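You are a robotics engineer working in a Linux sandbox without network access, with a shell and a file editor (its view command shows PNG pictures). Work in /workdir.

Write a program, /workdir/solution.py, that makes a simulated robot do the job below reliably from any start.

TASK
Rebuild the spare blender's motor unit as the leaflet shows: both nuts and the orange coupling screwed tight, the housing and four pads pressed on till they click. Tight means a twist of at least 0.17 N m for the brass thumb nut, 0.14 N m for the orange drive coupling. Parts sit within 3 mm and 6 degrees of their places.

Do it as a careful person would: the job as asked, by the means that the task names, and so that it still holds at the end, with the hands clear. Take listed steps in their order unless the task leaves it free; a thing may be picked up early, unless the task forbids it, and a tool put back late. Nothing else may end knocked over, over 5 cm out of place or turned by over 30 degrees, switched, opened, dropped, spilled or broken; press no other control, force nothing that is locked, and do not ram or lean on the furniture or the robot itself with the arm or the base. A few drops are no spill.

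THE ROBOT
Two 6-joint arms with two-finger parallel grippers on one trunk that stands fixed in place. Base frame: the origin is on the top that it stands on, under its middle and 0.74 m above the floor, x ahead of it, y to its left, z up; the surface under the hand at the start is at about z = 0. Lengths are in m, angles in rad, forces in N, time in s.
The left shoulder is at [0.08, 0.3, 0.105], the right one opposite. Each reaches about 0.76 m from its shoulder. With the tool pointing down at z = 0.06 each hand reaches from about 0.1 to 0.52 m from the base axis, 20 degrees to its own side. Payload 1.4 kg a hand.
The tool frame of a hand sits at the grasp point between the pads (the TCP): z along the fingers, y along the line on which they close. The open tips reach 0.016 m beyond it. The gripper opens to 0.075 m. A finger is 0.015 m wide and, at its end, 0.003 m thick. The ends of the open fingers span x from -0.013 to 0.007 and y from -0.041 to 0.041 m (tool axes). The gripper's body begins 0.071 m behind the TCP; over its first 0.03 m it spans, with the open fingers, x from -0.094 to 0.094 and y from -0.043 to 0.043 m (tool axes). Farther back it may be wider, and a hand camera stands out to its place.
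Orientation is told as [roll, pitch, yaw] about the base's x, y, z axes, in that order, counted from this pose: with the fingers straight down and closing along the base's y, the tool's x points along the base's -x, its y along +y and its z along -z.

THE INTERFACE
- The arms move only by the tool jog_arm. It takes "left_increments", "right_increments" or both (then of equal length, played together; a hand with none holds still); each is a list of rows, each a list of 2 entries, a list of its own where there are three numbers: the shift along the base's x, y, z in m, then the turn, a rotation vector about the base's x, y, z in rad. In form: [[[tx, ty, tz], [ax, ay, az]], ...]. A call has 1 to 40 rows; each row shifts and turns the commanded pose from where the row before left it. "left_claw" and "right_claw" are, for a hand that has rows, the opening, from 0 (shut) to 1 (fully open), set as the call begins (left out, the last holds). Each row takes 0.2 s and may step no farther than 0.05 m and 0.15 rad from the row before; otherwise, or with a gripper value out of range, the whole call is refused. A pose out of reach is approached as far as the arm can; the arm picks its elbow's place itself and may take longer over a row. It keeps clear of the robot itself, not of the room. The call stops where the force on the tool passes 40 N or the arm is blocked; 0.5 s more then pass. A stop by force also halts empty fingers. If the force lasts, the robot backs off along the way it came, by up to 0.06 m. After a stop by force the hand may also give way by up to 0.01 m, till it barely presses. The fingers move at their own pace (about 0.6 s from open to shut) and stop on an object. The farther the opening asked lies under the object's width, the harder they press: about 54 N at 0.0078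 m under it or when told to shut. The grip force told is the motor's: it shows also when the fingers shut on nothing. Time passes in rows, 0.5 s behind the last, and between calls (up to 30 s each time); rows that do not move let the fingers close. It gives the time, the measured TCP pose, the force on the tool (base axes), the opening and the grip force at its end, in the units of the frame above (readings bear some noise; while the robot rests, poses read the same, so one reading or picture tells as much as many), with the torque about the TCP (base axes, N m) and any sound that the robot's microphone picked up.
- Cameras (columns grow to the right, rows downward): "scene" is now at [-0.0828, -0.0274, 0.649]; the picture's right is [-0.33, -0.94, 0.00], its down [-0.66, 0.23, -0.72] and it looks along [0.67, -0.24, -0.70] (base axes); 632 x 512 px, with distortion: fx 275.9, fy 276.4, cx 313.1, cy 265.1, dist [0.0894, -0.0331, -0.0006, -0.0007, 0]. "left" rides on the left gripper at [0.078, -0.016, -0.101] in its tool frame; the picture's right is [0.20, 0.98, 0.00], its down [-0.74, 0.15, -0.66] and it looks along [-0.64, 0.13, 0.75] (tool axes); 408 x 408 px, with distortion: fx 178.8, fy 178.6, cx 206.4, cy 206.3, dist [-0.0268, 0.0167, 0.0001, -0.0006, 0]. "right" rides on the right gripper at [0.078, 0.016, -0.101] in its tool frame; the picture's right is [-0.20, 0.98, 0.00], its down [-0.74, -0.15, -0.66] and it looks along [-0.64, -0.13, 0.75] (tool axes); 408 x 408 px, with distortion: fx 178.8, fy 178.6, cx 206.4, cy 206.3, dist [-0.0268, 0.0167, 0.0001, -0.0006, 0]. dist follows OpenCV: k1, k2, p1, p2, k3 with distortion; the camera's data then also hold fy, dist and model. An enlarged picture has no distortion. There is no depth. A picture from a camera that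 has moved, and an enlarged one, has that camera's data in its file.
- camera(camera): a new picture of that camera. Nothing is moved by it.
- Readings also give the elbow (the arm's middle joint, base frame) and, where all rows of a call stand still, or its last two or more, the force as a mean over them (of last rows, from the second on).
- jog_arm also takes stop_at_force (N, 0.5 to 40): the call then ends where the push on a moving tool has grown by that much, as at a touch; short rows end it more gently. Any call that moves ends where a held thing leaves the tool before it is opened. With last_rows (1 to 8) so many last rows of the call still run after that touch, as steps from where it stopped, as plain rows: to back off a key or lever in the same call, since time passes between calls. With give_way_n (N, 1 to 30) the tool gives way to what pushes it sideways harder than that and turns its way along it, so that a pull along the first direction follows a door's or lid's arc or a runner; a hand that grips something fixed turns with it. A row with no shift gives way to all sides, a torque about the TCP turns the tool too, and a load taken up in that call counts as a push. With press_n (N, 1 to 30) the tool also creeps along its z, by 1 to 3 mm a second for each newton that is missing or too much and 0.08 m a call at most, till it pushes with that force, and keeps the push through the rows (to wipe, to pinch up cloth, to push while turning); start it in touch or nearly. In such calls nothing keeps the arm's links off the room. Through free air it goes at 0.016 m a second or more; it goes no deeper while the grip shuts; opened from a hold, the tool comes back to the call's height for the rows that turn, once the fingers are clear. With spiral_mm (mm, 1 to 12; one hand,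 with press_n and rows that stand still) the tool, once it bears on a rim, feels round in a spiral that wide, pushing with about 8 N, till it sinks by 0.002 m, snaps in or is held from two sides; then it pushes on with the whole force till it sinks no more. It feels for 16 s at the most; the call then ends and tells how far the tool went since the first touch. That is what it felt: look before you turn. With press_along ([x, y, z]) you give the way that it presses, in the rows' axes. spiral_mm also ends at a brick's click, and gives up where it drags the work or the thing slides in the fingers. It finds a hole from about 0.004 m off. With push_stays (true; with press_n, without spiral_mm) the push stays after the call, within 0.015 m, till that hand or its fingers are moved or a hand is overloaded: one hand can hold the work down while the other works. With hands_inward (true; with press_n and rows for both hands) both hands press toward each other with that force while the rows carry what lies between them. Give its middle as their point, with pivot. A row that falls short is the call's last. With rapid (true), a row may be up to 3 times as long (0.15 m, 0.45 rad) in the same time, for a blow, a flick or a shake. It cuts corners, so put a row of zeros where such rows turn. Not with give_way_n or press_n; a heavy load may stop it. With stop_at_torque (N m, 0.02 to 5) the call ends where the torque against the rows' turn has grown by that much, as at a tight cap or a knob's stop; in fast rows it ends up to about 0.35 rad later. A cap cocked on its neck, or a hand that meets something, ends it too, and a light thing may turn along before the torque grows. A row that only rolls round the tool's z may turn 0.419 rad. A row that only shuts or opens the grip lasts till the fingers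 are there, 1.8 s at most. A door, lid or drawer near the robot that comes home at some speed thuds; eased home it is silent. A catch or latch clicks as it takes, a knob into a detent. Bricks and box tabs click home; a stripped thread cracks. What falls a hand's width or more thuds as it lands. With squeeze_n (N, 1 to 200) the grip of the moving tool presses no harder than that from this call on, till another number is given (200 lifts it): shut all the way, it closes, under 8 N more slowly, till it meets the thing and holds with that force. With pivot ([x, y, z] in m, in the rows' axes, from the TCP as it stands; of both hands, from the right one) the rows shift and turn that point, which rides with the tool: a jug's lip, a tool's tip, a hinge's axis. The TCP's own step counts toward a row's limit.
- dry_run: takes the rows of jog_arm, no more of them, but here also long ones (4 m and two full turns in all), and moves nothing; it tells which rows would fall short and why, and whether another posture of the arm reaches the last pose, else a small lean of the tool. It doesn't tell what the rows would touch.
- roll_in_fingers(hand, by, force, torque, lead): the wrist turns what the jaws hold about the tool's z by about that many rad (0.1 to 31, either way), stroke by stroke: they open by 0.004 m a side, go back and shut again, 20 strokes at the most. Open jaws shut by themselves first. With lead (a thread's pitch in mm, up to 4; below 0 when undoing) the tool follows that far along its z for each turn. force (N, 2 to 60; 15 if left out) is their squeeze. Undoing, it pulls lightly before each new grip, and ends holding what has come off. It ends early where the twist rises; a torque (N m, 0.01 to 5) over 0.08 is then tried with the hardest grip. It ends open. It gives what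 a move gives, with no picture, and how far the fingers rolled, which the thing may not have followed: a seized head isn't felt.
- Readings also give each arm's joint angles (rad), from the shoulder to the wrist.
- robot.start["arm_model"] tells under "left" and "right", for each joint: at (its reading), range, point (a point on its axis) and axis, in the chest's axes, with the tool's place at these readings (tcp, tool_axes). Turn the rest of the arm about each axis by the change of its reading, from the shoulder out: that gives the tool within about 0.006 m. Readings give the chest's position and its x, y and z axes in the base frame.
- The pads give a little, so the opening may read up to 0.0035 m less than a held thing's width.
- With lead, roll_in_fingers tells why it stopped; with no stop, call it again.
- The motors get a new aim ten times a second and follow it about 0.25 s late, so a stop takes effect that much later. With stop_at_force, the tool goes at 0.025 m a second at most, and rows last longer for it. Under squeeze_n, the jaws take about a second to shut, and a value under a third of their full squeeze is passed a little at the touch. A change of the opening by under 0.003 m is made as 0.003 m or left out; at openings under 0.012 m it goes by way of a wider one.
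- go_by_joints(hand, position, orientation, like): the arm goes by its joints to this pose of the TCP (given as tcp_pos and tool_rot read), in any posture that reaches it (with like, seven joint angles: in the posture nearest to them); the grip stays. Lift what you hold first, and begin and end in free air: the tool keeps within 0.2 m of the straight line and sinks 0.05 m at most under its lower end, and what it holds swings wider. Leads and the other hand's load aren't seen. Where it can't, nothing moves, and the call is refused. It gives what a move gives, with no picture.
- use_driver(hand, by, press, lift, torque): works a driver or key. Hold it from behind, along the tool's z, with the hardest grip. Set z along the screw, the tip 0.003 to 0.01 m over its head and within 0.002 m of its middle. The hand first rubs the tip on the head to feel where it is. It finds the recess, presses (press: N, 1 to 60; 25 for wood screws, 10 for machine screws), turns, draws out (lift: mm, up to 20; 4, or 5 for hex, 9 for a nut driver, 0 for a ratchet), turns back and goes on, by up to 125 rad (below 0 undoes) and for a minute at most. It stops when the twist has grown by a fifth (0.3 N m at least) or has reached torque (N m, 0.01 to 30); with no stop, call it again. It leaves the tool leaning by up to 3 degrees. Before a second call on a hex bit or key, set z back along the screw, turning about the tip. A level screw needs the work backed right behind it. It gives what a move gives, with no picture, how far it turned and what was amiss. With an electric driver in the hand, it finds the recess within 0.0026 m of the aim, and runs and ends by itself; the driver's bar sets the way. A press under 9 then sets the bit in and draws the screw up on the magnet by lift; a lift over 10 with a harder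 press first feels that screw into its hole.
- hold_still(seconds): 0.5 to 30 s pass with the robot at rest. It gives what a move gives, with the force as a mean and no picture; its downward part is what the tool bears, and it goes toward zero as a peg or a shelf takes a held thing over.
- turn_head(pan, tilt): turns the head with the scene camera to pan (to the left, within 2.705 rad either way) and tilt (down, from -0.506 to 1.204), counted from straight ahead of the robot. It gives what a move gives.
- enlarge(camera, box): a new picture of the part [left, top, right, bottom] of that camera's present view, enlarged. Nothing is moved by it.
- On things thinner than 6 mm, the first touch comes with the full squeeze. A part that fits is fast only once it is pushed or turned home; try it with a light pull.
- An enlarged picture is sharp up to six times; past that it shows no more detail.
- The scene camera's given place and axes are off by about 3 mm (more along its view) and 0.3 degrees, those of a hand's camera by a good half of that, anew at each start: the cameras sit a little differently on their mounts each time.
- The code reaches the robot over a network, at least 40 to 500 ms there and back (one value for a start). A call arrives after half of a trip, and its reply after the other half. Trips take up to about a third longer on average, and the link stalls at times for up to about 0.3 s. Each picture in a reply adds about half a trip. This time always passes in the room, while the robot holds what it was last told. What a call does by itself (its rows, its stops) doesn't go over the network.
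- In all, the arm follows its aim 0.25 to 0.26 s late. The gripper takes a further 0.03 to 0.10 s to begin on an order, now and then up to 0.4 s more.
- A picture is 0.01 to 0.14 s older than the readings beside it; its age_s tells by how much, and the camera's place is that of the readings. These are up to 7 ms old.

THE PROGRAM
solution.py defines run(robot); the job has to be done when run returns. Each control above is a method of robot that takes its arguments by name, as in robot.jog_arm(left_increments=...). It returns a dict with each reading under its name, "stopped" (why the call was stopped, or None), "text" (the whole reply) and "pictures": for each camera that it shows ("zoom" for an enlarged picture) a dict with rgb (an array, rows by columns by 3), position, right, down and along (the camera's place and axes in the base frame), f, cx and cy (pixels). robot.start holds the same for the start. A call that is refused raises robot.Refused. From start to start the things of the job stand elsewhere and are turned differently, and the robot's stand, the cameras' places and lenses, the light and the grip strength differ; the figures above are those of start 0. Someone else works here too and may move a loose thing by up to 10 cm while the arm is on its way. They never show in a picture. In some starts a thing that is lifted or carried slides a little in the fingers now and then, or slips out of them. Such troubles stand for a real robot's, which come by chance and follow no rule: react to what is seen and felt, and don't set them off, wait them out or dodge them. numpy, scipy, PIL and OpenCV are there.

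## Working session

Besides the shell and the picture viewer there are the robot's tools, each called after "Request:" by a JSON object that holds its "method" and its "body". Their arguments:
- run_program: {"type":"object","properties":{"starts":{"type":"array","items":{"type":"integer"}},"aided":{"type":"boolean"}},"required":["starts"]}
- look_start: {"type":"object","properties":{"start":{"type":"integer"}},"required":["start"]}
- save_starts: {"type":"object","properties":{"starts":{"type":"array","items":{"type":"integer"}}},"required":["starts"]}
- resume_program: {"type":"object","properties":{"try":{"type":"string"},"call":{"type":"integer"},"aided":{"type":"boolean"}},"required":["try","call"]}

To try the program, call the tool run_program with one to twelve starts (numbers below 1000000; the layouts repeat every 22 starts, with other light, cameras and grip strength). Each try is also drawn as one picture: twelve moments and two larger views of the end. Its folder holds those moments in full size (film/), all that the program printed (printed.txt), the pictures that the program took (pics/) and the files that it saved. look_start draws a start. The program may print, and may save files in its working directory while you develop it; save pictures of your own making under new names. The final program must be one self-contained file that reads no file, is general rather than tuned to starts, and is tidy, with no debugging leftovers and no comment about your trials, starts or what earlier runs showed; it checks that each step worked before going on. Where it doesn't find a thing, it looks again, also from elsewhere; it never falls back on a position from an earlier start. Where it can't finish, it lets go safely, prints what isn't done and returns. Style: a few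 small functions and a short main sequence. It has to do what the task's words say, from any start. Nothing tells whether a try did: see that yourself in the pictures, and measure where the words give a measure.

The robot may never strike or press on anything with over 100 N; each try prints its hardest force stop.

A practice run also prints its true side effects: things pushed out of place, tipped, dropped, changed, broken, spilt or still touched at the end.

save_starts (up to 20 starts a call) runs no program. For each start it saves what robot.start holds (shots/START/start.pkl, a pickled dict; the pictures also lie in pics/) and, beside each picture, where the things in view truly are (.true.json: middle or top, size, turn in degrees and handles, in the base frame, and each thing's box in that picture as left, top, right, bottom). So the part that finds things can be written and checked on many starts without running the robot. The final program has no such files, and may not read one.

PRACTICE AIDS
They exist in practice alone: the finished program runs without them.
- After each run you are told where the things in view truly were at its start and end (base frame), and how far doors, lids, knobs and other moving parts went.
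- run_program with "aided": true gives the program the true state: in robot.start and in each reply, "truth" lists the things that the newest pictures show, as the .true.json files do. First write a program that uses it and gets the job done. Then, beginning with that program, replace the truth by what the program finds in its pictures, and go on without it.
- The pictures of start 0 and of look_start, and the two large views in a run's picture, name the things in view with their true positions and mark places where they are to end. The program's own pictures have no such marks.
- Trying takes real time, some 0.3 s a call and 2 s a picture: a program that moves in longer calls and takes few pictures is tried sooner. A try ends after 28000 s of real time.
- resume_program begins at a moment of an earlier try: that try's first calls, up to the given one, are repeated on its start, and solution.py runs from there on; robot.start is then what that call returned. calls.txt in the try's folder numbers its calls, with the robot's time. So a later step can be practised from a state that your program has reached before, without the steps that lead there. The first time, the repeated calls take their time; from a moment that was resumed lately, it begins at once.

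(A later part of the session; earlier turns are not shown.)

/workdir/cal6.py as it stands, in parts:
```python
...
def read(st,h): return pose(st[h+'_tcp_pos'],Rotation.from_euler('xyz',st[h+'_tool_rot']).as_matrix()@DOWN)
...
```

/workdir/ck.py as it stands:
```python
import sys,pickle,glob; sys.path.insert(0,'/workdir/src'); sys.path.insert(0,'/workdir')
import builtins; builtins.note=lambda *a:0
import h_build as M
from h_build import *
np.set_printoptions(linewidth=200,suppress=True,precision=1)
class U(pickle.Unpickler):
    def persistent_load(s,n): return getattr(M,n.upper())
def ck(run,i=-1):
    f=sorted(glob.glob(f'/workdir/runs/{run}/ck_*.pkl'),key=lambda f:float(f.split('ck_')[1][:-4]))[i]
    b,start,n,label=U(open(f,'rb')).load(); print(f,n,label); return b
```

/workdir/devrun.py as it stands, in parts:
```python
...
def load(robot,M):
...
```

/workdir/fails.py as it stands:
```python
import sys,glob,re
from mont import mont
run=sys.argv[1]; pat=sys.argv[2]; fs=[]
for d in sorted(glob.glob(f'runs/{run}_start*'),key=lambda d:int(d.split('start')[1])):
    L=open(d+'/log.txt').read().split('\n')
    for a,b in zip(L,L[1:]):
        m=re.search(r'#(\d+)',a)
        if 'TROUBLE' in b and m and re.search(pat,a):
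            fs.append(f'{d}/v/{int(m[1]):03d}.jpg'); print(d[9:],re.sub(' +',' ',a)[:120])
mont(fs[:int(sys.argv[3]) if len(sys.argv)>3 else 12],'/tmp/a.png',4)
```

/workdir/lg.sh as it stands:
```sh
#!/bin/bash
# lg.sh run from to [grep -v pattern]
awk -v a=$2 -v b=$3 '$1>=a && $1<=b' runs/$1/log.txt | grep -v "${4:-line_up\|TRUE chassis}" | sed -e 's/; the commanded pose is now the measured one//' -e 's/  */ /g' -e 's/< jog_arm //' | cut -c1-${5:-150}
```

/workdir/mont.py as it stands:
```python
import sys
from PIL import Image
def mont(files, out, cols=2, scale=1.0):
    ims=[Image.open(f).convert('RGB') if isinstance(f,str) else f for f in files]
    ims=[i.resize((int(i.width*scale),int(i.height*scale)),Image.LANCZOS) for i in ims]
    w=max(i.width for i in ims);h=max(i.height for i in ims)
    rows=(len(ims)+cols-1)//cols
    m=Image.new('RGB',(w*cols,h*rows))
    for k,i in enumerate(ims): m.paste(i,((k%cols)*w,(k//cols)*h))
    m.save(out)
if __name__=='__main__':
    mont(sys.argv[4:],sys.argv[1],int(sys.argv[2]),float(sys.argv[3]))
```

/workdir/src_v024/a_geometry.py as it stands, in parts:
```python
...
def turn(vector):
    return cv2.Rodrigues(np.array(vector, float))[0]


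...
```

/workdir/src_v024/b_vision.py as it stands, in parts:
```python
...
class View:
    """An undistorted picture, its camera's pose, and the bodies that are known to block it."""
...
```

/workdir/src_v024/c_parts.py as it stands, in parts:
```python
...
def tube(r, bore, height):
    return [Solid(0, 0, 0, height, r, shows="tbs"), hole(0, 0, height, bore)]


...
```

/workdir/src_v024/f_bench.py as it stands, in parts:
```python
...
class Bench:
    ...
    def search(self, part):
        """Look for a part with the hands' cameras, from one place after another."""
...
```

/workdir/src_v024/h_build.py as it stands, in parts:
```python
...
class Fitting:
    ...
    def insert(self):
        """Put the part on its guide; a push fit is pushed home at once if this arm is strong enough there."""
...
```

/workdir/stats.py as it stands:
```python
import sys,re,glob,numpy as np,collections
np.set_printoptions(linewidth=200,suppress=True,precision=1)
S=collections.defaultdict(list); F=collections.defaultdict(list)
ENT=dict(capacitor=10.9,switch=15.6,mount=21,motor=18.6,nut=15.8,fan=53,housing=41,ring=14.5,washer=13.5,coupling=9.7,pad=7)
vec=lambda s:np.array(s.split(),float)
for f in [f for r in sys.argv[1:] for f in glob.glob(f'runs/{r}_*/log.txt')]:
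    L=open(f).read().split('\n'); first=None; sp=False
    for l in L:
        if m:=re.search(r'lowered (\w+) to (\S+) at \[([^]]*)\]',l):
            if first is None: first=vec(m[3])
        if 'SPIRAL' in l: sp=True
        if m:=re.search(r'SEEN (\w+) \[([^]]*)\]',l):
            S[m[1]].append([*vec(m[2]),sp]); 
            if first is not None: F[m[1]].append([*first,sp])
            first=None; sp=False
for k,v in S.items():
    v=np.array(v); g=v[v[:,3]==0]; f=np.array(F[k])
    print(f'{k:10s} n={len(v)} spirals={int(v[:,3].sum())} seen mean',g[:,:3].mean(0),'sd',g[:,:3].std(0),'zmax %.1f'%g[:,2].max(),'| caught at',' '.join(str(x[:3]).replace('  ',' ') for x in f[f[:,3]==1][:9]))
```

```bash
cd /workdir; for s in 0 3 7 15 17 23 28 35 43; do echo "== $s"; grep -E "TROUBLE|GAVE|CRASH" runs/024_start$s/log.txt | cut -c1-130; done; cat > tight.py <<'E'
import sys,re,glob
for d in sorted(glob.glob(f'runs/{sys.argv[1]}_start*'),key=lambda d:int(d.split('start')[1])):
    if len(sys.argv)>2 and d.split('start')[1] not in sys.argv[2:] or not glob.glob(d+'/log.txt'): continue
    print('==',d[9:]); line=''; prev=None
    for l in open(d+'/log.txt'):
        w=l.split()
        if len(w)<2: continue
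        if w[1]=='strokes':
            if line: print(line)
            line=f'{w[2][0]} t{w[5] if w[3]=="[" else w[4]} '; seq=False; prev=None
        elif w[1]=='tighten': line+='%d'%round(100*float(re.search(r'(\S+)\]',l)[1])); seq=True
        elif w[1]=='stroke' and seq: line+=f'|{float(w[2]):.0f}| '
        elif w[1]=='YAW' and seq:
            m=re.search(r'\((\S+),',l); y=float(m[1]) if m else None
            d=(prev-y+180)%360-180 if prev is not None and y is not None else None
            line+=(f'({d:.0f})' if d is not None and d<9 else '')+' '; prev=y
        elif w[1]=='TROUBLE' and line: line+='TROUBLE '
    print(line)
E
python tight.py 024
```

```text
== 0
 577.9 TROUBLE the nut slipped out of the fingers
 658.0 TROUBLE the nut is not where it was
 748.7 TROUBLE the nut is not where it was
 748.7 GAVE UP nut the nut is not where it was
== 3
  65.9 TROUBLE the capacitor is not where it was
 197.7 TROUBLE the switch slipped out of the fingers
 361.2 TROUBLE the right arm was stopped on its way
 518.0 TROUBLE no switch is to be found
 518.0 GAVE UP switch no switch is to be found
 941.5 TROUBLE the motor does not go on
1168.0 TROUBLE the motor does not go on
1226.1 TROUBLE the motor slipped out of the fingers
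1226.1 GAVE UP motor the motor slipped out of the fingers
== 7
1366.8 TROUBLE the pad is not in the fingers as it was
== 15
 318.4 TROUBLE the mount is not in the fingers as it was
== 17
== 23
 395.4 TROUBLE the mount is not in the fingers as it was
== 28
== 35
== 43
 629.6 TROUBLE the nut is not where it was
== start0
r t0. 6 6 10 6 10 11 11 6 4 8 7(6) |38| 9 12 20 24 49 39(4) |39| (0) TROUBLE TROUBLE TROUBLE 
r t0.2 11 7 10 7 7 9 5 13 10 11 10 14 8(6) |20| 9 14 16 17 18 21 19 29 35 30(5) 31 31 37 |22| (1) 
== start3

== start7
r t0. 9 11 11 8 14 13 10 10 9 10 9(6) |38| 11 15 19 30 53 37(1) |39| (0) 
r t0.4 7 5 11 10 10 13 11 11 16 13 10 13 9(6) |37| 11(5) 6 6 9 14 5 14 14 11 20 18 35 36(4) |40| (0) 
r t0.3 11 4 10 9 13 11 8 14 13 13 10 11 11(0) |19| 15 10 13 17 17 31 49 56(3) |21| (0) TROUBLE 
== start15
l t0.4 12 7 8 10 12 11 8 9 3 8(6) |36| 10 14 10 9 13 11 12 3 8 12(5) |38| 13 15 1(0) 34(8) 17(4) 44 |39| (0) 
l t0. 6 11 9 7 7 10 10 13 5 10 10(6) |38| 12 18 3(0) 18(8) 37 31(4) 48 |39| (0) 
l t0.3 10 10 10 9 11 11 3 8 10 11 11 4(0) |18| 5 13 7 6 10 8 10 14 15 14 15 11(0) |20| 19 28 40 47(4) |20| (0) 
== start17
r t0. 9 10 11 8 11 9 8 9 3 7 13(6) |38| 20 31 -9(2) 24(4) 41(8) 45(4) |39| (0) 
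r t0.4 10 10 10 9 8 12 12 10 13 14 17 35 18(1) |38| 33(7) 44 |39| (0) 
r t0.2 11 9 13 11 6 10 9 7 9 10 10 6(0) |18| 11 8 9 11 14 6 1 11 10 23 37 24(0) |20| 50 |20| (0) 
== start23
r t0. 12 11 10 11 13 9 13 12 9 10 15(5) |38| 15 16 23 26 38 57(3) |39| (0) 
r t0.4 5 8 4 -2 10 4 10 6 14 4 9 13 4(6) |37| 4(5) 5 6 6 11 9 8 11 10 10 11 15 19(5) |40| 27(4) 21 18 68(6) 64(2) |41| (0) 
r t0.2 10 7 3 9 9 11 10 14 11 12 10 10 7(0) |19| 14 20(8) 31 44(8) 49(3) |20| (1) 
== start28
l t0. 11 8 5 7 9 11 6 11 4(0) |37| 8 10 10 11 10 17 23 39 20(0) |38| 33 50 |39| (0) 
l t0. 6 10 8 5 8 9 8 4 11 4(0) |38| 12 13 10 14 13(4) 17 17 25 25 15(0) |39| 24(0) 65(5) 80(4) |40| (0) 
l t0.1 13 13 13 9 13 9 12 13 9 10 16 20(4) 30(4) |20| 15(2) 40(7) 50(4) |20| (0) 
== start35
r t0. 11 8 10 6 8 10 10 9 8 7 10(6) |38| 14 17 40 36(4) |38| (0) 
r t0.4 8 18 13 12 6 4 7 11 15 14 5 4 41(5) |37| 8(1) 3 14 25(8) 15 9 6 14 13 10 15 21 33 41(1) |40| 10(0) 16 19 32 25 60(7) 85(1) |41| (0) 
r t0.1 8 7 7 7 6 6 5 8 8 11 9 16 14(5) |20| 26 22(5) 46 43(3) |21| (0) 
== start43
l t0. 6 11 10 7 7 6 8 6 8 7(0) |36| 5 4 8 9 8 11 9 12 10 5(0) |38| 6 8 10 4(6) 10 11 25 36 42(3) |39| (0) TROUBLE 
l t0. 7 8 7 6 9 8 6 10(6) |36| 7 6 8 10 9 18 18 34(5) |37| 30(3) 57 |37| (0) 
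l t0.3 9 7 6 11 10 6 8 11 13 27 14 66(3) 69(0) |19| (0) 
```

```bash
cd /workdir && grep -l crack runs/024*/log.txt; ./lg.sh 024_start0 555 750 "line_up" 140; echo; ./lg.sh 024_start3 150 520 "line_up" 140 | head -90
```

```text
 560.5 travel right 0.35 0 [ 0.7 1.2 -3.4 3.4 13.7 10.5]
 566.3 travel left 0.25 0 [ -0.5 2.5 5.2 -5. -12.2 3.5]
 566.3 look #94 nut 0.84 d [ 1.8 1.8 -0.4 10.8 6.8 -0.2] at [366.9 221.6 7.6]
 570.2 look #95 nut 0.75 d [ 0.7 0.1 0.1 7.2 3.2 -0.1] at [367.2 221. 8.1]
 571.6 at grip [1.3 0.1 0.7 0.8 1.5 1.8]
 573.5 gripped 0.0206 21.2 [ 0.9 0.1 -0.4 0.4 0.7 1.6]
 574.6 stopped in row 7 (left hand): the held thing left the tool
 577.9 TROUBLE the nut slipped out of the fingers
 582.7 travel left 0.35 0 [ 0.8 -1.7 -5.3 10.9 19.3 -7.5]
 584.0 travel right 0.35 0 [ 0.6 0.3 -2.6 3.2 10.8 4. ]
 584.0 unit #96 chassis 0.70 d [-7. -4.2 -0.3 -1.3 -2.2 -9.8] at [ 353.5 -219.2 -0.3]
 584.0 survey 18
 602.7 travel left 0 0 [ 1.6 1. 8.9 16. -38.3 2.3]
 608.5 travel left 0 0 [-0.5 2.7 -1. 1.6 7.8 11.1]
 614.8 travel left 0 0 [-2.2 0.7 -4.5 17. 16.7 1. ]
 622.7 travel left 0 0 [-4.9 -4.8 2.5 2.2 -6.1 0.5]
 628.6 travel left 0 0 [ 4.5 3.5 0.8 -2.5 -8.2 6.1]
 634.7 travel left 0 0 [ 0.7 0.8 0.1 0.4 1.5 -6.6]
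 641.5 travel left 0.35 0 [-0.5 -2.8 -2.9 -7.8 12.4 1.6]
 646.4 travel right 0 0 [ 2.6 0.5 4.3 -13.4 -29. 11.9]
 646.4 search #97 nut 1.00 d [0. 0. 0. 0. 0. 0.] at [ 325.4 -561. 8. ]
 646.4 plan nut right 1.142
 646.4 relay [160. 0. 0.] 0.805 0.4116
 658.0 travel right 0.07 0 [ -4.6 2.2 -0.8 -16.7 27.1 -10. ]
 658.0 look #98 nut 0.33 d [ 14.7 9.8 -42.8 0.4 -0.2 -0. ] at [ 340.1 -551.3 -34.8]
 658.0 TROUBLE the nut is not where it was
 660.1 travel left 0.35 0 [-0.1 -0.8 -1.5 2.7 5.7 4.7]
 666.0 travel right 0.35 0 [ 4. -3.8 -9.1 -8.9 13.9 2. ]
 666.0 unit #99 chassis 0.70 d [ 0.1 -0.1 -0.2 -1.4 -2.1 -0.1] at [ 353.4 -219.1 -0.2]
 666.0 survey 18
 683.6 travel left 0 0 [ 2.6 1.5 6.5 9.4 -39.7 -10.7]
 690.4 travel left 0 0 [-0.9 0.2 -1.7 -1.8 9.5 4.7]
 696.3 travel left 0 0 [-1.9 2.2 -4.1 18.8 16.6 1.1]
 704.5 travel left 0 0 [-4.7 -3.9 1.5 6.8 0.4 0.5]
 710.6 travel left 0 0 [ 2.9 4. 0.9 -4.2 -7.1 5.8]
 716.0 travel left 0 0 [ 1.4 -0.8 0.7 -4.9 -1.2 -5.3]
 723.4 travel left 0.35 0 [-0.9 -2.2 -2.1 -6.2 10.7 -0.7]
 727.3 travel right 0 0 [ 3. 1.6 5.6 -6.4 -31.9 3.9]
 733.3 travel right 0 0 [ -2.3 -2.3 -3.4 -10.6 32.1 -9.3]
 739.3 travel right 0 0 [-0.5 -1.1 -1.6 9. -8.6 -4.8]
 739.3 search #100 nut 1.00 d [0. 0. 0. 0. 0. 0.] at [ 463.9 -155. 0. ]
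 739.3 plan nut right 0.5146
 748.7 travel right 0.35 0 [-1.7 2.4 4.5 -5. -6.2 0.9]
 748.7 look #101 nut 0.04 d [-20.3 16.3 33.1 0.1 -0.1 0. ] at [ 443.6 -138.7 33.1]
 748.7 TROUBLE the nut is not where it was
 748.7 GAVE UP nut the nut is not where it was
 748.7 TRUE chassis [[0.353, -0.216], [0.0, 0.088], -78.0, 0]
 748.7 TRUE nut [[0.365, -0.167], [0.072, 0.086], 148.0, 0]

 153.1 travel right 0.25 0 [ 1.1 1.2 9.5 3.7 -23.5 0.1]
 153.1 look #11 chassis 0.76 d [5. 3.2 0.4 4. 0.7 0.5] at [ 367.3 -218.7 0.4]
 153.1 held #12 capacitor 0.83 d [ -0.9 -0.3 2.4 4.1 -18.6 0.1] at [ 413.9 -208.8 51.1]
 158.0 look #13 chassis 0.76 d [ 0.2 0.3 0.4 1.5 0.8 -1. ] at [ 367.3 -219.5 0.6]
 158.0 held #14 capacitor 0.83 d [-0. -0. 0. -0.2 -0.7 0. ] at [ 418.2 -206.7 32.6]
 161.9 lowered capacitor to 0.0039 at [-0.3 -0.3 4.8] [0.8, 0.6, 1.9]
 163.0 lowered capacitor to -0.003 at [ 0.4 -0.2 2. ] [2.8, 1.5, 5.5]
 163.0 look #15 chassis 0.79 d [ 0.2 0.1 -0.2 0.5 -1.5 1. ] at [ 367.8 -219.3 0.2]
 163.0 held #16 capacitor 0.70 d [ 0.2 -0. -0.2 -0.4 -2.4 0. ] at [ 418.8 -206.6 16.6]
 163.0 SEEN capacitor [ 0.4 -0.4 1.9] [-1.6 1.6 -4.1]
 166.9 CHECK #17 capacitor 0.73 d [-2.1 -0.7 1.1 -3.3 19.2 0. ] at [ 416.3 -207. 15.8]
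 166.9 TRUE chassis [[0.369, -0.218], [0.0, 0.088], -76.0, 0]
 166.9 TRUE capacitor [[0.42, -0.206], [0.014, 0.056], -162.0, 0]
 169.1 CHECKPOINT before switch call 83
 169.1 plan switch right 0.5194
 173.4 travel right 0.25 0 [-0. -1.2 7. 8.1 -0.6 0. ]
 173.4 look #18 switch 0.91 d [ 5.9 4.6 3.5 8. -2.2 1.1] at [347.2 37.8 11.5]
 185.5 look #19 switch 0.84 d [ 1.3 -2.1 1.5 5.3 5.2 -4.5] at [347.4 35.8 9.5]
 187.2 at grip [ 0.9 -0.1 0.8 -4. 3.2 -0.3]
 189.1 gripped 0.0174 26.7 [ 0.3 -0.7 0.1 3. 3. 0.7]
 190.5 stopped in row 22 (right hand): the held thing left the tool
 197.7 TROUBLE the switch slipped out of the fingers
 199.0 travel left 0.35 0 [-0.5 0.5 -1.2 5.1 -1. 2.3]
 204.8 travel right 0.35 0 [ 0.3 -1.5 -2.8 -2.3 11. 1.8]
 204.8 unit #20 chassis 0.77 d [-5.8 -2.5 0.3 -2.6 2.6 1.7] at [ 361.9 -221.8 0.4]
 204.8 survey 18
 231.6 travel left 0 0 [ 2.3 -2.8 4.2 -1.8 -14.1 3.8]
 241.4 travel left 0 0 [-1.8 1.8 -1.5 -1.2 10.7 0.3]
 252.0 travel left 0 0 [-2.6 3.6 -2.6 10.6 7.6 -4.9]
 263.4 travel left 0 0 [-0.5 -5.3 1. 9.2 1.9 7.5]
 274.2 travel left 0 0 [ 3.6 3.6 -7.6 0.6 20. -0.1]
 283.7 travel left 0 0 [ -1.1 -2.3 13.2 -37.6 -23.6 -13.5]
 294.7 travel left 0.35 0 [-2.1 2.9 -4.3 2.6 18.6 13. ]
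 299.1 travel right 0 0 [ 3.1 2.5 3.7 -0.4 -28.2 2.5]
 308.5 travel right 0 0 [-1.8 0.4 -0.5 -4.2 6.3 -4.8]
 319.2 travel right 0 0 [-1. -2.2 -1.4 -6.7 6.1 -2.8]
 330.0 travel right 0 0 [-6. 1.2 -4.6 -1.1 15.6 -6.1]
 339.0 travel right 0 0 [ 5.1 -2.3 3.8 4. -10.3 -3.2]
 347.6 travel right 0 0 [ 0.8 3.8 6.6 22.3 -8.1 11.7]
 347.6 search #21 switch 1.00 d [0. 0. 0. 0. 0. 0.] at [ 60.2 268.3 0. ]
 347.6 plan switch left inf
 347.6 relay [140. -60. 0.] 33.87 0.2469
 347.6 right hand out of reach, approached as far as the arm can: row 18 (row 18: the arm would meet the other arm; short by 0.006 m and 0.0
 361.2 travel right 0.35 0 [ 3.6 -20. 159.9 290.5 78. 8.2]
 361.2 TROUBLE the right arm was stopped on its way
 362.7 travel left 0.35 0 [ 0.3 0.7 -1.2 0.1 3.4 -0.3]
 370.1 travel right 0.35 0.03443 [ -0.1 -0.7 -1.1 6.4 -12.7 -20.2]
 370.1 unit #22 chassis 0.78 d [-0.2 0.1 0.3 -1.9 1.8 -0.3] at [ 362. -221.9 0.3]
 370.1 survey 18
 396.2 travel left 0 0 [ 3.6 -4. 5.7 -3.9 -27.7 2.6]
 406.8 travel left 0 0 [-1.7 2.6 -2.3 -1.6 6.9 1. ]
 417.1 travel left 0 0 [-2.9 2. -4. 12.4 12.4 -5. ]
 429.3 travel left 0 0 [-1.7 -3.9 2.8 12.6 4.2 11.3]
 440.1 travel left 0 0 [ 6.4 1. -9.2 5.9 22. 3.8]
 449.8 travel left 0 0 [ -0.3 -0.3 13.9 -46.7 -27. -11.2]
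 461.1 travel left 0.35 0 [-3.4 0.2 -6.1 4.1 30.6 2.1]
 466.1 travel right 0 0 [ 1.4 0.5 2.1 -4.1 -14.3 11.8]
 477.0 travel right 0 0 [-1. 0.4 -1.8 5.4 10.7 -4.6]
 487.3 travel right 0 0 [-1.9 -1.2 -2.5 -8.9 14.1 2.3]
 499.0 travel right 0 0 [-1.5 1.7 -3.1 -6.7 8.2 -8.7]
 507.7 travel right 0 0 [ 0.8 -2. 4.6 4.5 -11.8 -4.1]
 518.0 travel right 0 0 [ 4.9 2.1 4.4 20.8 -8.6 1. ]
 518.0 TROUBLE no switch is to be found
 518.0 GAVE UP switch no switch is to be found
 518.0 TRUE chassis [[0.369, -0.218], [0.0, 0.088], -76.0, 0]
 518.0 TRUE block [[0.357, -0.23], [0.014, 0.041], -68.0, 90]
```

```bash
cd /workdir && ./lg.sh 024_start3 1185 1230 "line_up" 140 | tail -12; ./lg.sh 024_start7 1325 1372 "line_up\|look #" 120 | tail -14; ./lg.sh 024_start15 255 322 "line_up\|look #" 120 | tail -14; ./lg.sh 024_start23 330 400 "line_up\|look #" 120 | tail -14; python fails.py 024 held; python stats.py 024 | cut -c1-90; for s in 0 3 7 15 17 23 28 35 43; do grep -h "CAUGHT\|SEEN\|CHECK \|snap" runs/024_start$s/log.txt | awk '/CAUGHT/{printf "%s%s ", substr($3,1,3), ($4=="True"?"*":""); c=1; next} /CHECK|snap/{if(c)printf "| "; c=0}'; echo; done
```

```text
1188.2 travel right 0.35 0 [-3. 0.4 0.8 8.5 7.7 -5.2]
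1188.2 unit #144 chassis 0.75 d [ -8.7 -5.6 0.6 -3.9 -0.3 -14.6] at [ 367.8 -215.8 -0.1]
1188.2 survey 18
1188.2 plan motor right 0.4679
1213.9 travel right 0.15 0 [ 1.3 -0.5 0.9 9.3 -0.6 12.6]
1213.9 look #145 motor 0.80 d [ 7.1 7.1 1.8 5.9 -4.6 15.7] at [412.1 31.1 9.8]
1218.2 look #146 motor 0.86 d [ 1.3 -1.6 0.8 2.4 2. -4.1] at [411.8 27.6 9. ]
1220.1 at grip [-0.3 -0.8 -0.4 -2.7 -3. 0.2]
1221.2 gripped 0.0294 54.3 [-0.9 0. -0.5 1.2 -4.8 0.4]
1222.5 stopped in row 5 (right hand): the held thing left the tool
1226.1 TROUBLE the motor slipped out of the fingers
1226.1 GAVE UP motor the motor slipped out of the fingers
1334.6 lowered pad to 0 at [-0.5 -0.5 9.4] [3.7, 0.3, 7.8]
1335.6 CAUGHT pad False
1335.6 held #183 pad 0.72 d [-0.1 0. 0. -1.1 0.1 -0. ] at [ 408.9 -271.4 127.7]
1335.6 peg 0.7647 [3.1 1.4 0.1]
1335.6 SEEN pad [-0.8 -0.7 10.4] [ -6.9 -23. -1.9]
1341.7 held #185 pad 0.74 d [-0.1 0. 0.1 -0.9 -1.3 -0. ] at [ 408.9 -271.2 130.9]
1341.7 peg 0.7273 [2.8 1.2 0.1]
1349.7 lowered pad to 0 at [-0.4 0.1 9.6] [4.7, 0.6, 8.2]
1350.7 CAUGHT pad True
1350.7 the right tool went since the first touch: [-0.0019, -0.0001, -0.0061] | stopped in row 3 (right hand): it sank a
1365.9 SPIRAL pad at [-2.1 0.7 3.4]
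1366.8 lowered pad to -0.001 at [-2. 0.7 3.3] [2.7, 1.3, 4.9]
1366.8 held #187 pad 0.19 d [-2.6 0.6 -2.9 0.1 -4.7 -0.2] at [ 405.3 -269.5 118.6]
1366.8 TROUBLE the pad is not in the fingers as it was
 291.7 held #63 mount 0.61 d [ 0.2 0.1 -0.2 3.1 7.1 -0. ] at [294. 100.1 86.5]
 295.1 lowered mount to 0.0142 at [-0.8 0.1 18.1] [0.9, -1.6, 4.9]
 296.7 lowered mount to -0.003 at [-1.9 0.4 12.8] [2.7, -2.0, 12.6]
 297.6 CAUGHT mount False
 297.6 held #65 mount 0.25 d [ 1.2 -1.2 0.8 -0.3 1.2 -0. ] at [294.3 100.9 74.1]
 297.6 SEEN mount [-0.2 0.5 14.9] [-7.5 -7.2 -2.5]
 303.0 held #67 mount 0.34 d [ 1. -0.2 -1.4 -1.9 0.2 0. ] at [294.1 100.6 84.8]
 308.4 lowered mount to 0.0142 at [-0.9 -0.2 15.3] [0.1, -0.4, 1.5]
 309.8 lowered mount to -0.003 at [-0.9 0.4 10.8] [2.9, -2.4, 13.2]
 310.7 CAUGHT mount False
 310.7 held #69 mount 0.29 d [-1.1 2. -1.4 -2. -1.1 0. ] at [292.4 103.2 69.5]
 310.7 SEEN mount [-2.5 2.1 11.2] [-7.4 3.3 -1.9]
 318.4 held #71 mount 0.18 d [-0. -0.5 0.1 0.2 -0.3 0. ] at [293.9 98.8 86.5]
 318.4 TROUBLE the mount is not in the fingers as it was
 350.8 travel left 0.07 0 [ 3.5 -1.9 4.5 -23.3 0.7 4.3]
 353.8 set down [ -0.2 -2.2 1. -6.7 0.4 -798.2] [1.4, -1.9, 6.8]
 363.0 travel left 0.35 0 [ 1.1 -6. -1.5 1.7 6.5 -13.5]
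 370.6 travel right 0 0 [ 0.4 2.8 6.9 32.3 -19.8 -8.8]
 376.5 at grip [ 0.4 0.4 0.5 0.6 6.8 -2.7]
 378.6 gripped 0.0153 8.1 [-1.7 1. 0.7 4.8 19.1 -2.8]
 383.7 travel right 0.07 0 [ 3.3 0.3 6.9 -3.6 -31.6 17.5]
 383.7 held #69 mount 0.41 d [ 1.2 -0.6 -0.8 -1.7 12.8 -0.2] at [ 348.6 -166.5 102.6]
 388.6 held #71 mount 0.54 d [ 0.7 0.2 -1.1 -2.2 14.1 0.1] at [ 338.6 -166.5 84.8]
 392.3 lowered mount to 0.0142 at [ 0.2 -0.2 17. ] [2.2, 1.3, 5.9]
 394.5 lowered mount to -0.003 at [-0.9 -0.7 10.5] [4.5, 1.4, 13.9]
 395.4 CAUGHT mount False
 395.4 held #73 mount 0.21 d [-0.4 -0.6 -0.2 1.2 -2.2 -0. ] at [ 336.9 -167.3 69.7]
 395.4 TROUBLE the mount is not in the fingers as it was
start7 1366.8 held #187 pad 0.19 d [-2.6 0.6 -2.9 0.1 -4.7 -0.2] at [ 405.3 -269.5 118.6]
start15  318.4 held #71 mount 0.18 d [-0. -0.5 0.1 0.2 -0.3 0. ] at [293.9 98.8 86.5]
start23  395.4 held #73 mount 0.21 d [-0.4 -0.6 -0.2 1.2 -2.2 -0. ] at [ 336.9 -167.3 69.7]
capacitor  n=9 spirals=0 seen mean [0.1 0.  2.1] sd [0.4 0.4 0.2] zmax 2.7 | caught at 
switch     n=8 spirals=0 seen mean [ 0.9 -0.1 -0.7] sd [0.5 0.6 0.4] zmax -0.2 | caught at
mount      n=66 spirals=4 seen mean [ 0.4 -0.1 10.2] sd [ 1.   0.7 12.1] zmax 28.4 | caugh
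motor      n=20 spirals=4 seen mean [ 1.  -0.1  9.3] sd [2.6 1.6 8.9] zmax 22.8 | caught a
nut        n=15 spirals=0 seen mean [ 0.4 -0.   7.3] sd [0.4 0.1 0.3] zmax 7.9 | caught at
fan        n=10 spirals=0 seen mean [-0.9 -0.1  2.3] sd [1.2 0.4 2.3] zmax 7.5 | caught at
housing    n=9 spirals=0 seen mean [-0.5 -0.6  6.9] sd [ 1.2  0.4 12.2] zmax 41.3 | caught
ring       n=8 spirals=0 seen mean [-0.2 -0.4  1.8] sd [0.3 0.6 0.2] zmax 2.3 | caught at 
washer     n=11 spirals=0 seen mean [-0.   0.   8.1] sd [0.7 0.6 3. ] zmax 14.2 | caught a
coupling   n=9 spirals=0 seen mean [-1.   0.2  6. ] sd [0.6 0.3 1.6] zmax 10.2 | caught at
pad        n=39 spirals=2 seen mean [0.2 0.2 3.6] sd [0.7 0.6 2.4] zmax 10.4 | caught at [
mou mou mou* | 
mou mou | mou mou mou* | mou | mot mot mot* mot mot* mot mot mot mot* mot mot* mot 
mou | hou | pad pad pad* | 
mou mou | mou mou | pad pad pad* | 
mou | mou | mou | cou | pad | 
mou | mou mou | mou mou | 
was | 
mou | mou | mou | 
mou mou mou* | mou mou mou* mou | mou mou | was | cou | pad pad | 
```

View /tmp/a.png

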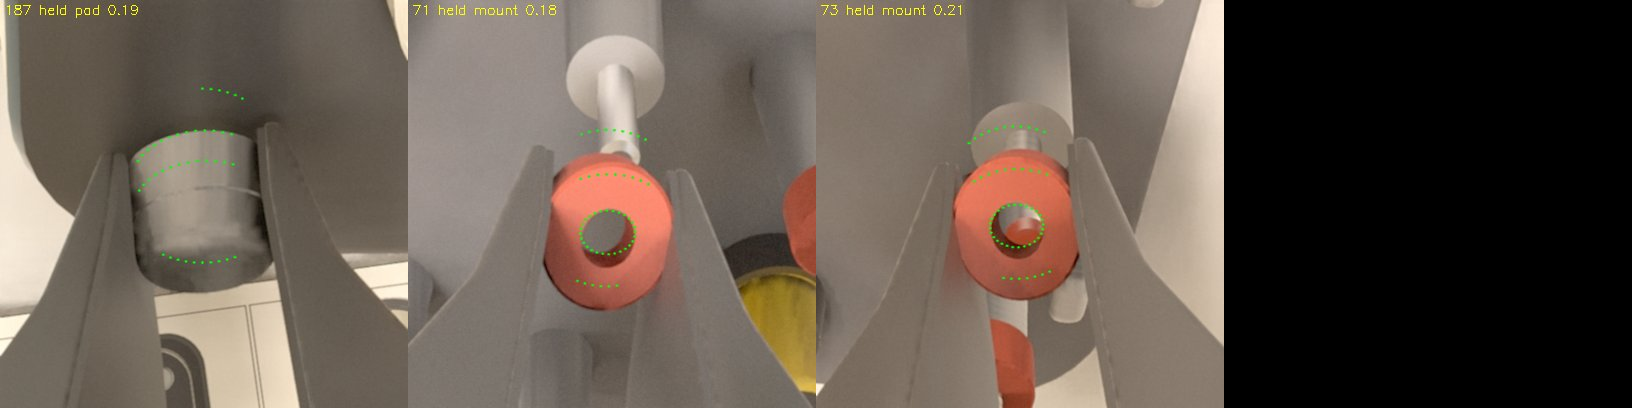

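```bash
cd /workdir && cat > /tmp/mo.py <<'E'
import sys,re,glob,numpy as np
np.set_printoptions(precision=1,suppress=True,linewidth=200)
vec=lambda s:np.array(s.split(),float)
rows=[]
for f in sorted(glob.glob('/workdir/runs/02[34]_*/log.txt')):
    low=[];caught=False;k=0;held=[];op=0
    for l in open(f):
        if m:=re.search(r'gripped (\S+) (\S+)',l): op=float(m[1])*1000
        if m:=re.search(r'held #(\d+) mount (\S+)',l): held.append((m[1],float(m[2])))
        if m:=re.search(r'line_up (\d) \[([^]]*)\]',l): lu=vec(m[2])[:3]
        if m:=re.search(r'lowered mount to (\S+) at \[([^]]*)\]',l): low.append((float(m[1]),vec(m[2])))
        if 'SPIRAL' in l or 'CAUGHT' in l: caught=True
        if m:=re.search(r'SEEN mount \[([^]]*)\]',l):
            if low: rows.append((f.split('/')[3],held[-2],op,low[0][0]>0.02,caught,low[0][1],vec(m[1])))
            low=[];caught=False
        if 'SEEN' in l: low=[];caught=False
for tall in (True,False):
    R=[r for r in rows if r[3]==tall]; print('tall',tall,len(R),'caught',sum(r[4] for r in R))
    ok=np.array([r[6] for r in R if not r[4]]); print(' ok seen mean',ok.mean(0),'sd',ok.std(0))
    for r in R:
        if r[4] and r[0][:3]=='024': print('  ',r[0][9:],r[1],r[2],r[5],r[6])
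E
python /tmp/mo.py
```

```text
tall True 55 caught 28
 ok seen mean [ 0.8 -0.  -1. ] sd [0.6 0.6 1. ]
   0 ('28', 0.58) 15.7 [ 0.2 -0.1 26.1] [ 0.1 -0.1 26.6]
   0 ('32', 0.67) 15.7 [-0.4 -0.2 27.2] [-0.8 -0.  27.3]
   0 ('36', 0.72) 15.7 [ 0.2  0.1 26.5] [ 2.7 -0.6 -2.5]
   17 ('28', 0.59) 14.6 [-0.2 -0.5 27.6] [-0.4 -1.  28. ]
   17 ('41', 0.46) 15.5 [-1.  -0.4 27. ] [-0.9 -0.7 27.9]
   23 ('30', 0.35) 14.5 [ 0.1 -0.1 26.5] [ 0.5  0.1 26.8]
   3 ('28', 0.59) 15.7 [-0.7 -1.  26.4] [-0.5 -1.3 27.1]
   3 ('32', 0.64) 15.7 [ 0.9 -0.5 26. ] [ 0.7 -0.3 26.5]
   3 ('45', 0.6) 15.4 [ 0.6  0.4 26.8] [ 0.3  0.3 27. ]
   3 ('49', 0.64) 15.4 [ 0.1 -0.2 26.3] [ 0.2 -0.5 26.9]
   3 ('53', 0.62) 15.4 [ 0.6 -0.5 26.9] [ 0.5 -0.5 -0.4]
   35 ('30', 0.53) 15.4 [-1.5 -0.3 27.5] [-1.6 -0.4 28.4]
   43 ('28', 0.46) 15.100000000000001 [ 0.4 -0.  26.3] [ 1.  -0.  26.4]
   43 ('32', 0.53) 15.100000000000001 [ 0.7 -0.3 26.1] [ 0.7  0.1 26.6]
   43 ('36', 0.53) 15.100000000000001 [ 0.6  0.  26.3] [ 2.6  0.5 -2.5]
   43 ('45', 0.49) 15.299999999999999 [ 0.3  0.4 22.7] [ 0.7  0.2 10.3]
   43 ('49', 0.53) 15.299999999999999 [-1.1 -0.7 26.1] [-0.6 -0.2 25.6]
   43 ('53', 0.46) 15.299999999999999 [-0.7 -0.2 25.6] [0.9 0.2 7.8]
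   43 ('57', 0.56) 15.299999999999999 [-0.3 -0.2 26.3] [-0.9  0.  26.6]
   7 ('30', 0.57) 15.7 [-0.4  0.8 27.5] [-0.7  0.7 28.1]
tall False 52 caught 16
 ok seen mean [ 0.9 -0.  -0.6] sd [0.8 0.6 1.3]
   15 ('46', 0.64) 15.2 [ 0.6  0.2 18.7] [ 0.7  0.5 18.5]
   15 ('50', 0.64) 15.2 [ 0.5 -0.1 18.3] [ 0.7  0.3 18.3]
   15 ('63', 0.61) 15.5 [-0.8  0.1 18.1] [-0.2  0.5 14.9]
   15 ('67', 0.34) 15.5 [-0.9 -0.2 15.3] [-2.5  2.1 11.2]
   17 ('65', 0.55) 15.100000000000001 [-0.2 -0.4 18.7] [-0.4 -0.5 18.6]
   23 ('52', 0.55) 15.0 [-0.5 -0.5 19.6] [-0.5 -0.6 20. ]
   23 ('56', 0.57) 15.0 [-0.4 -0.4 20.1] [-0.8 -0.6 20.4]
   23 ('80', 0.53) 15.0 [ 0.2 -0.2 17. ] [ 0.7 -0.9 18.5]
   3 ('62', 0.5) 14.8 [ 1.1  0.2 18.4] [ 1.2  0.2 18.5]
   35 ('52', 0.46) 15.4 [-1.  -0.1 20.1] [-0.6 -0.3 20.2]
   35 ('67', 0.48) 14.7 [-0.7 -1.  19. ] [-0.8 -1.  19. ]
   43 ('70', 0.48) 14.8 [-1.   0.8 20. ] [-0.7  1.2 19.8]
   43 ('74', 0.52) 14.8 [-0.1  0.9 19. ] [-0.2  1.1 19.3]
```

```bash
cd /workdir && cat >> /tmp/mo.py <<'E'
print('----')
for tall in (True,False):
    for c in (False,True):
        A=np.array([r[5] for r in rows if r[3]==tall and r[4]==c]); print(tall,c,len(A),A.mean(0).round(2),A.std(0).round(2))
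        if not c: print('   z',np.sort(A[:,2]))
E
python /tmp/mo.py | sed -n '/----/,$p'; python - <<'E'
import sys; sys.path.insert(0,'/workdir')
from mont import mont
mont([f'/workdir/runs/024_start{s}/v/{n:03d}.jpg' for s,n in [(0,28),(0,30),(3,49),(3,51),(43,32),(43,34),(15,46),(15,48)]],'/tmp/a.png',4)
E
```

```text
----
True False 27 [ 0.7  0.  23.4] [0.4 0.3 1.3]
   z [21.1 21.7 21.7 21.8 22.3 22.3 22.4 22.5 22.7 22.9 22.9 23.  23.  23.1 23.2 23.4 23.5 23.7 24.  24.3 24.4 24.4 24.5 25.7 25.7 25.9 25.9]
True True 28 [-0.1 -0.2 26.5] [0.7 0.4 0.9]
False False 36 [ 0.8 -0.1 15.6] [0.5 0.4 1.5]
   z [12.2 12.3 13.6 14.2 14.3 14.4 14.7 14.8 14.8 15.  15.  15.  15.1 15.1 15.2 15.2 15.2 15.2 15.3 15.3 15.4 15.4 15.4 15.5 15.7 16.  16.1 17.1 17.6 17.6 17.6 17.9 18.  18.1 18.2 18.2]
False True 16 [-0.2 -0.  18.7] [0.6 0.5 1.2]
```

View /tmp/a.png

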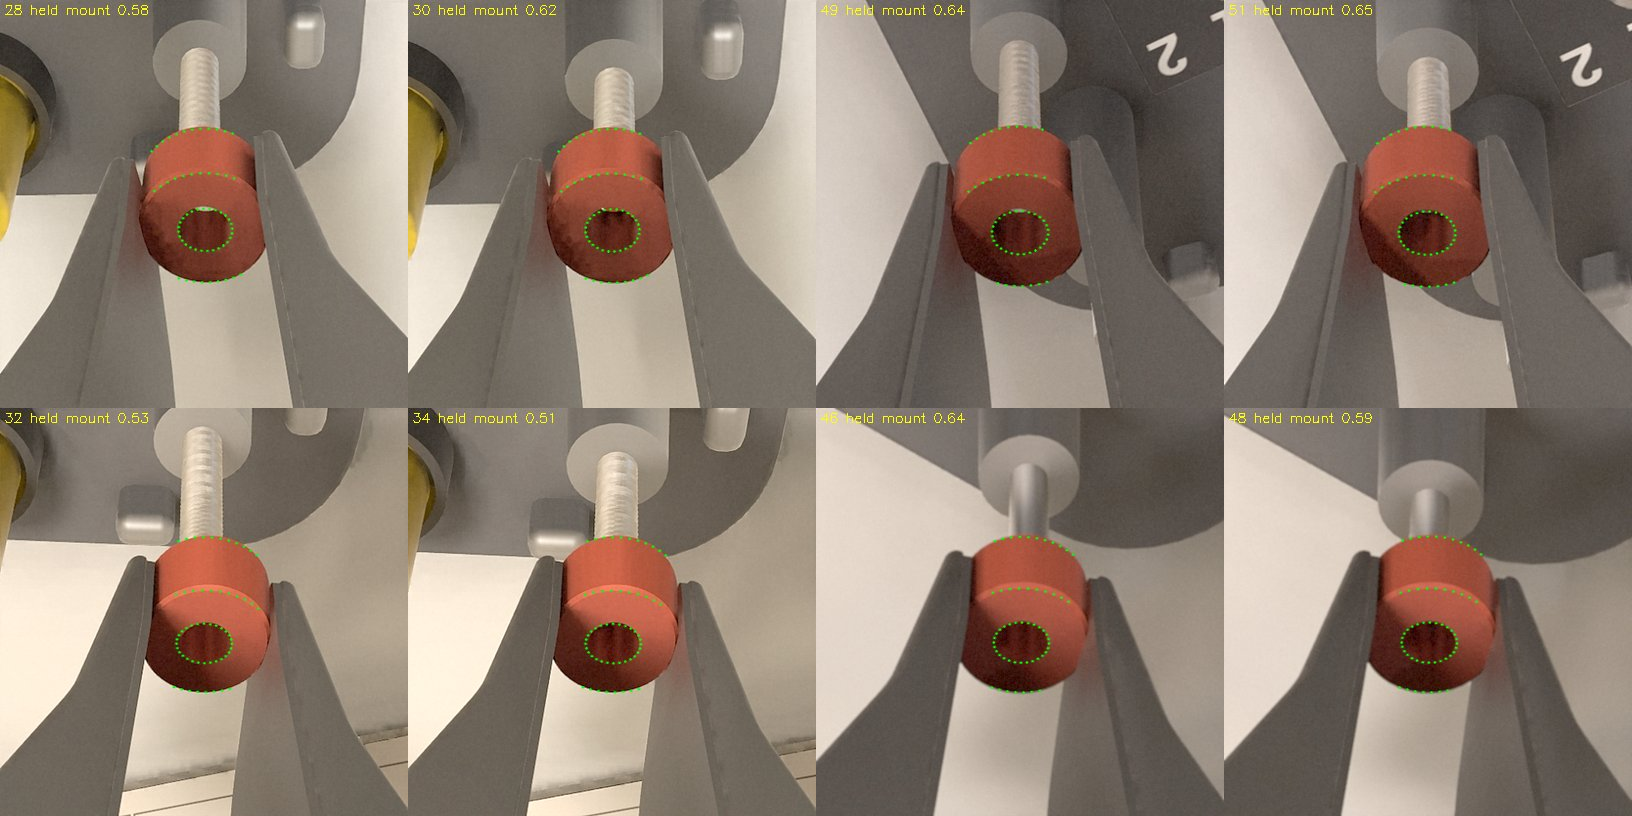

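```bash
cd /workdir && cat > bias2.py <<'E'
import sys,re,glob,numpy as np,collections
np.set_printoptions(precision=2,suppress=True,linewidth=200)
vec=lambda s:np.array(s.split(),float)
D=collections.defaultdict(list)
for f in sorted(f for r in sys.argv[1:] for f in glob.glob(f'/workdir/runs/{r}_*/log.txt')):
    if '024_start3/' in f: continue
    low=[];caught=False
    for l in open(f):
        if m:=re.search(r'lowered (\w+) to (\S+) at \[([^]]*)\]',l): low.append(vec(m[3]))
        if m:=re.search(r'travel (\w)',l): side=m[1]
        if 'SPIRAL' in l or 'CAUGHT' in l: caught=True
        if m:=re.search(r'SEEN (\w+) \[([^]]*)\]',l):
            if low: D[m[1]].append((caught,*low[0],*vec(m[2]),side=='l'))
            low=[];caught=False
for k,v in D.items():
    v=np.array(v,float); ok,no=v[v[:,0]==0],v[v[:,0]==1]
    print(f'{k:9s} ok {len(ok):2d} first',ok[:,1:3].mean(0),ok[:,1:3].std(0),'seen',ok[:,4:7].mean(0),'L/R y %.1f %.1f'%tuple(ok[ok[:,7]==s,2].mean() if (ok[:,7]==s).any() else 9 for s in (1,0)),f'| caught {len(no)}',*([no[:,1:3].mean(0),no[:,1:3].std(0)] if len(no) else []))
E
python bias2.py 023 024
```

```text
capacitor ok 18 first [0.09 0.01] [0.41 0.36] seen [0.08 0.14 1.99] L/R y 0.2 -0.1 | caught 0
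switch    ok 18 first [0.26 0.04] [0.27 0.51] seen [ 0.74  0.02 -0.76] L/R y 0.5 -0.3 | caught 0
mount     ok 60 first [ 0.75 -0.03] [0.44 0.38] seen [ 0.86 -0.   -0.81] L/R y 0.2 -0.2 | caught 38 [-0.27 -0.09] [0.61 0.42]
motor     ok 18 first [-0.34  0.22] [0.46 0.36] seen [-0.71  0.3   0.73] L/R y 0.4 0.1 | caught 0
nut       ok 34 first [ 0.07 -0.04] [0.49 0.44] seen [ 0.32 -0.    7.3 ] L/R y 0.1 -0.2 | caught 1 [0.4 0.5] [0. 0.]
fan       ok 19 first [-0.29 -0.01] [0.54 0.41] seen [-0.55 -0.06  1.63] L/R y 0.1 -0.1 | caught 1 [-1.2  0.2] [0. 0.]
housing   ok 18 first [-0.74 -0.34] [0.44 0.46] seen [-0.91 -0.41  2.73] L/R y 9.0 -0.3 | caught 1 [ 2.  -0.1] [0. 0.]
ring      ok 18 first [-0.41 -0.23] [0.64 0.34] seen [-0.33 -0.28  1.76] L/R y 0.0 -0.3 | caught 0
washer    ok 18 first [0.26 0.01] [0.8  0.23] seen [-0.14 -0.    6.63] L/R y 9.0 0.0 | caught 3 [ 0.1  -0.57] [0.28 0.33]
coupling  ok 15 first [-0.42  0.23] [0.8  0.28] seen [-0.85  0.19  5.24] L/R y 0.4 0.1 | caught 5 [-0.38 -0.08] [0.52 0.44]
pad       ok 61 first [-0.38 -0.06] [0.56 0.3 ] seen [0.46 0.2  2.41] L/R y 0.0 -0.1 | caught 18 [-0.56  0.01] [0.65 0.35]
```

```bash
cd /workdir && cat > /tmp/ms.py <<'E'
import sys; sys.path.insert(0,'/workdir')
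from ck import *
import re
np.set_printoptions(precision=2)
def view(d):
    v=View(dict(rgb=cv2.imdecode(d['rgb'],1),f=d['f'],cx=d['centre'][0],cy=d['centre'][1]),d['T'],d['blockers']); return v
fs=[]
for f in sorted(glob.glob('/workdir/runs/02[34]_*/log.txt')):
    L=open(f).read().split('\n'); last=None
    for l in L:
        if m:=re.search(r'held #(\d+) mount',l): last=m[1]
        if 'lowered mount' in l and last: fs.append(f[:-7]+f'v/{int(last):03d}.pkl'); last=None
        if 'SEEN' in l: last=None
fs=fs[::3]
for name,shape in [('now',tube(9,3.5,10)),('.99',tube(8.91,3.47,9.9)),('h9.7',tube(9,3.5,9.7)),('8.9,3.5,9.8',tube(8.9,3.5,9.8)),('8.9,3.45,10',tube(8.9,3.45,10))]:
    out=[]
    for f in fs:
        d=pickle.load(open(f,'rb')); v=view(d); T=d['fit']
        for _ in range(2): T,s=fit(v,shape,T,(0.002,0.002,0.02,0.03),0,d['others'])
        g=gap(d['fit'],T)[:3]; a=d['fit'][:3,3]-v.T[:3,3]; yaw=np.arctan2(a[1],a[0]); out.append([*(turn((0,0,-yaw))@g*1000),s])
    print(name,np.mean(out,0),np.std(out,0))
E
OMP_NUM_THREADS=1 python /tmp/ms.py
```

```text
now [-0.14  0.    0.09  0.57] [0.26 0.04 0.28 0.07]
.99 [-0.6   0.    0.75  0.55] [0.33 0.03 0.41 0.07]
h9.7 [-0.19 -0.    0.45  0.52] [0.52 0.04 0.6  0.07]
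8.9,3.5,9.8 [-0.47  0.01  0.73  0.53] [0.59 0.04 0.67 0.06]
8.9,3.45,10 [-0.57 -0.    0.63  0.58] [0.37 0.05 0.43 0.07]
```

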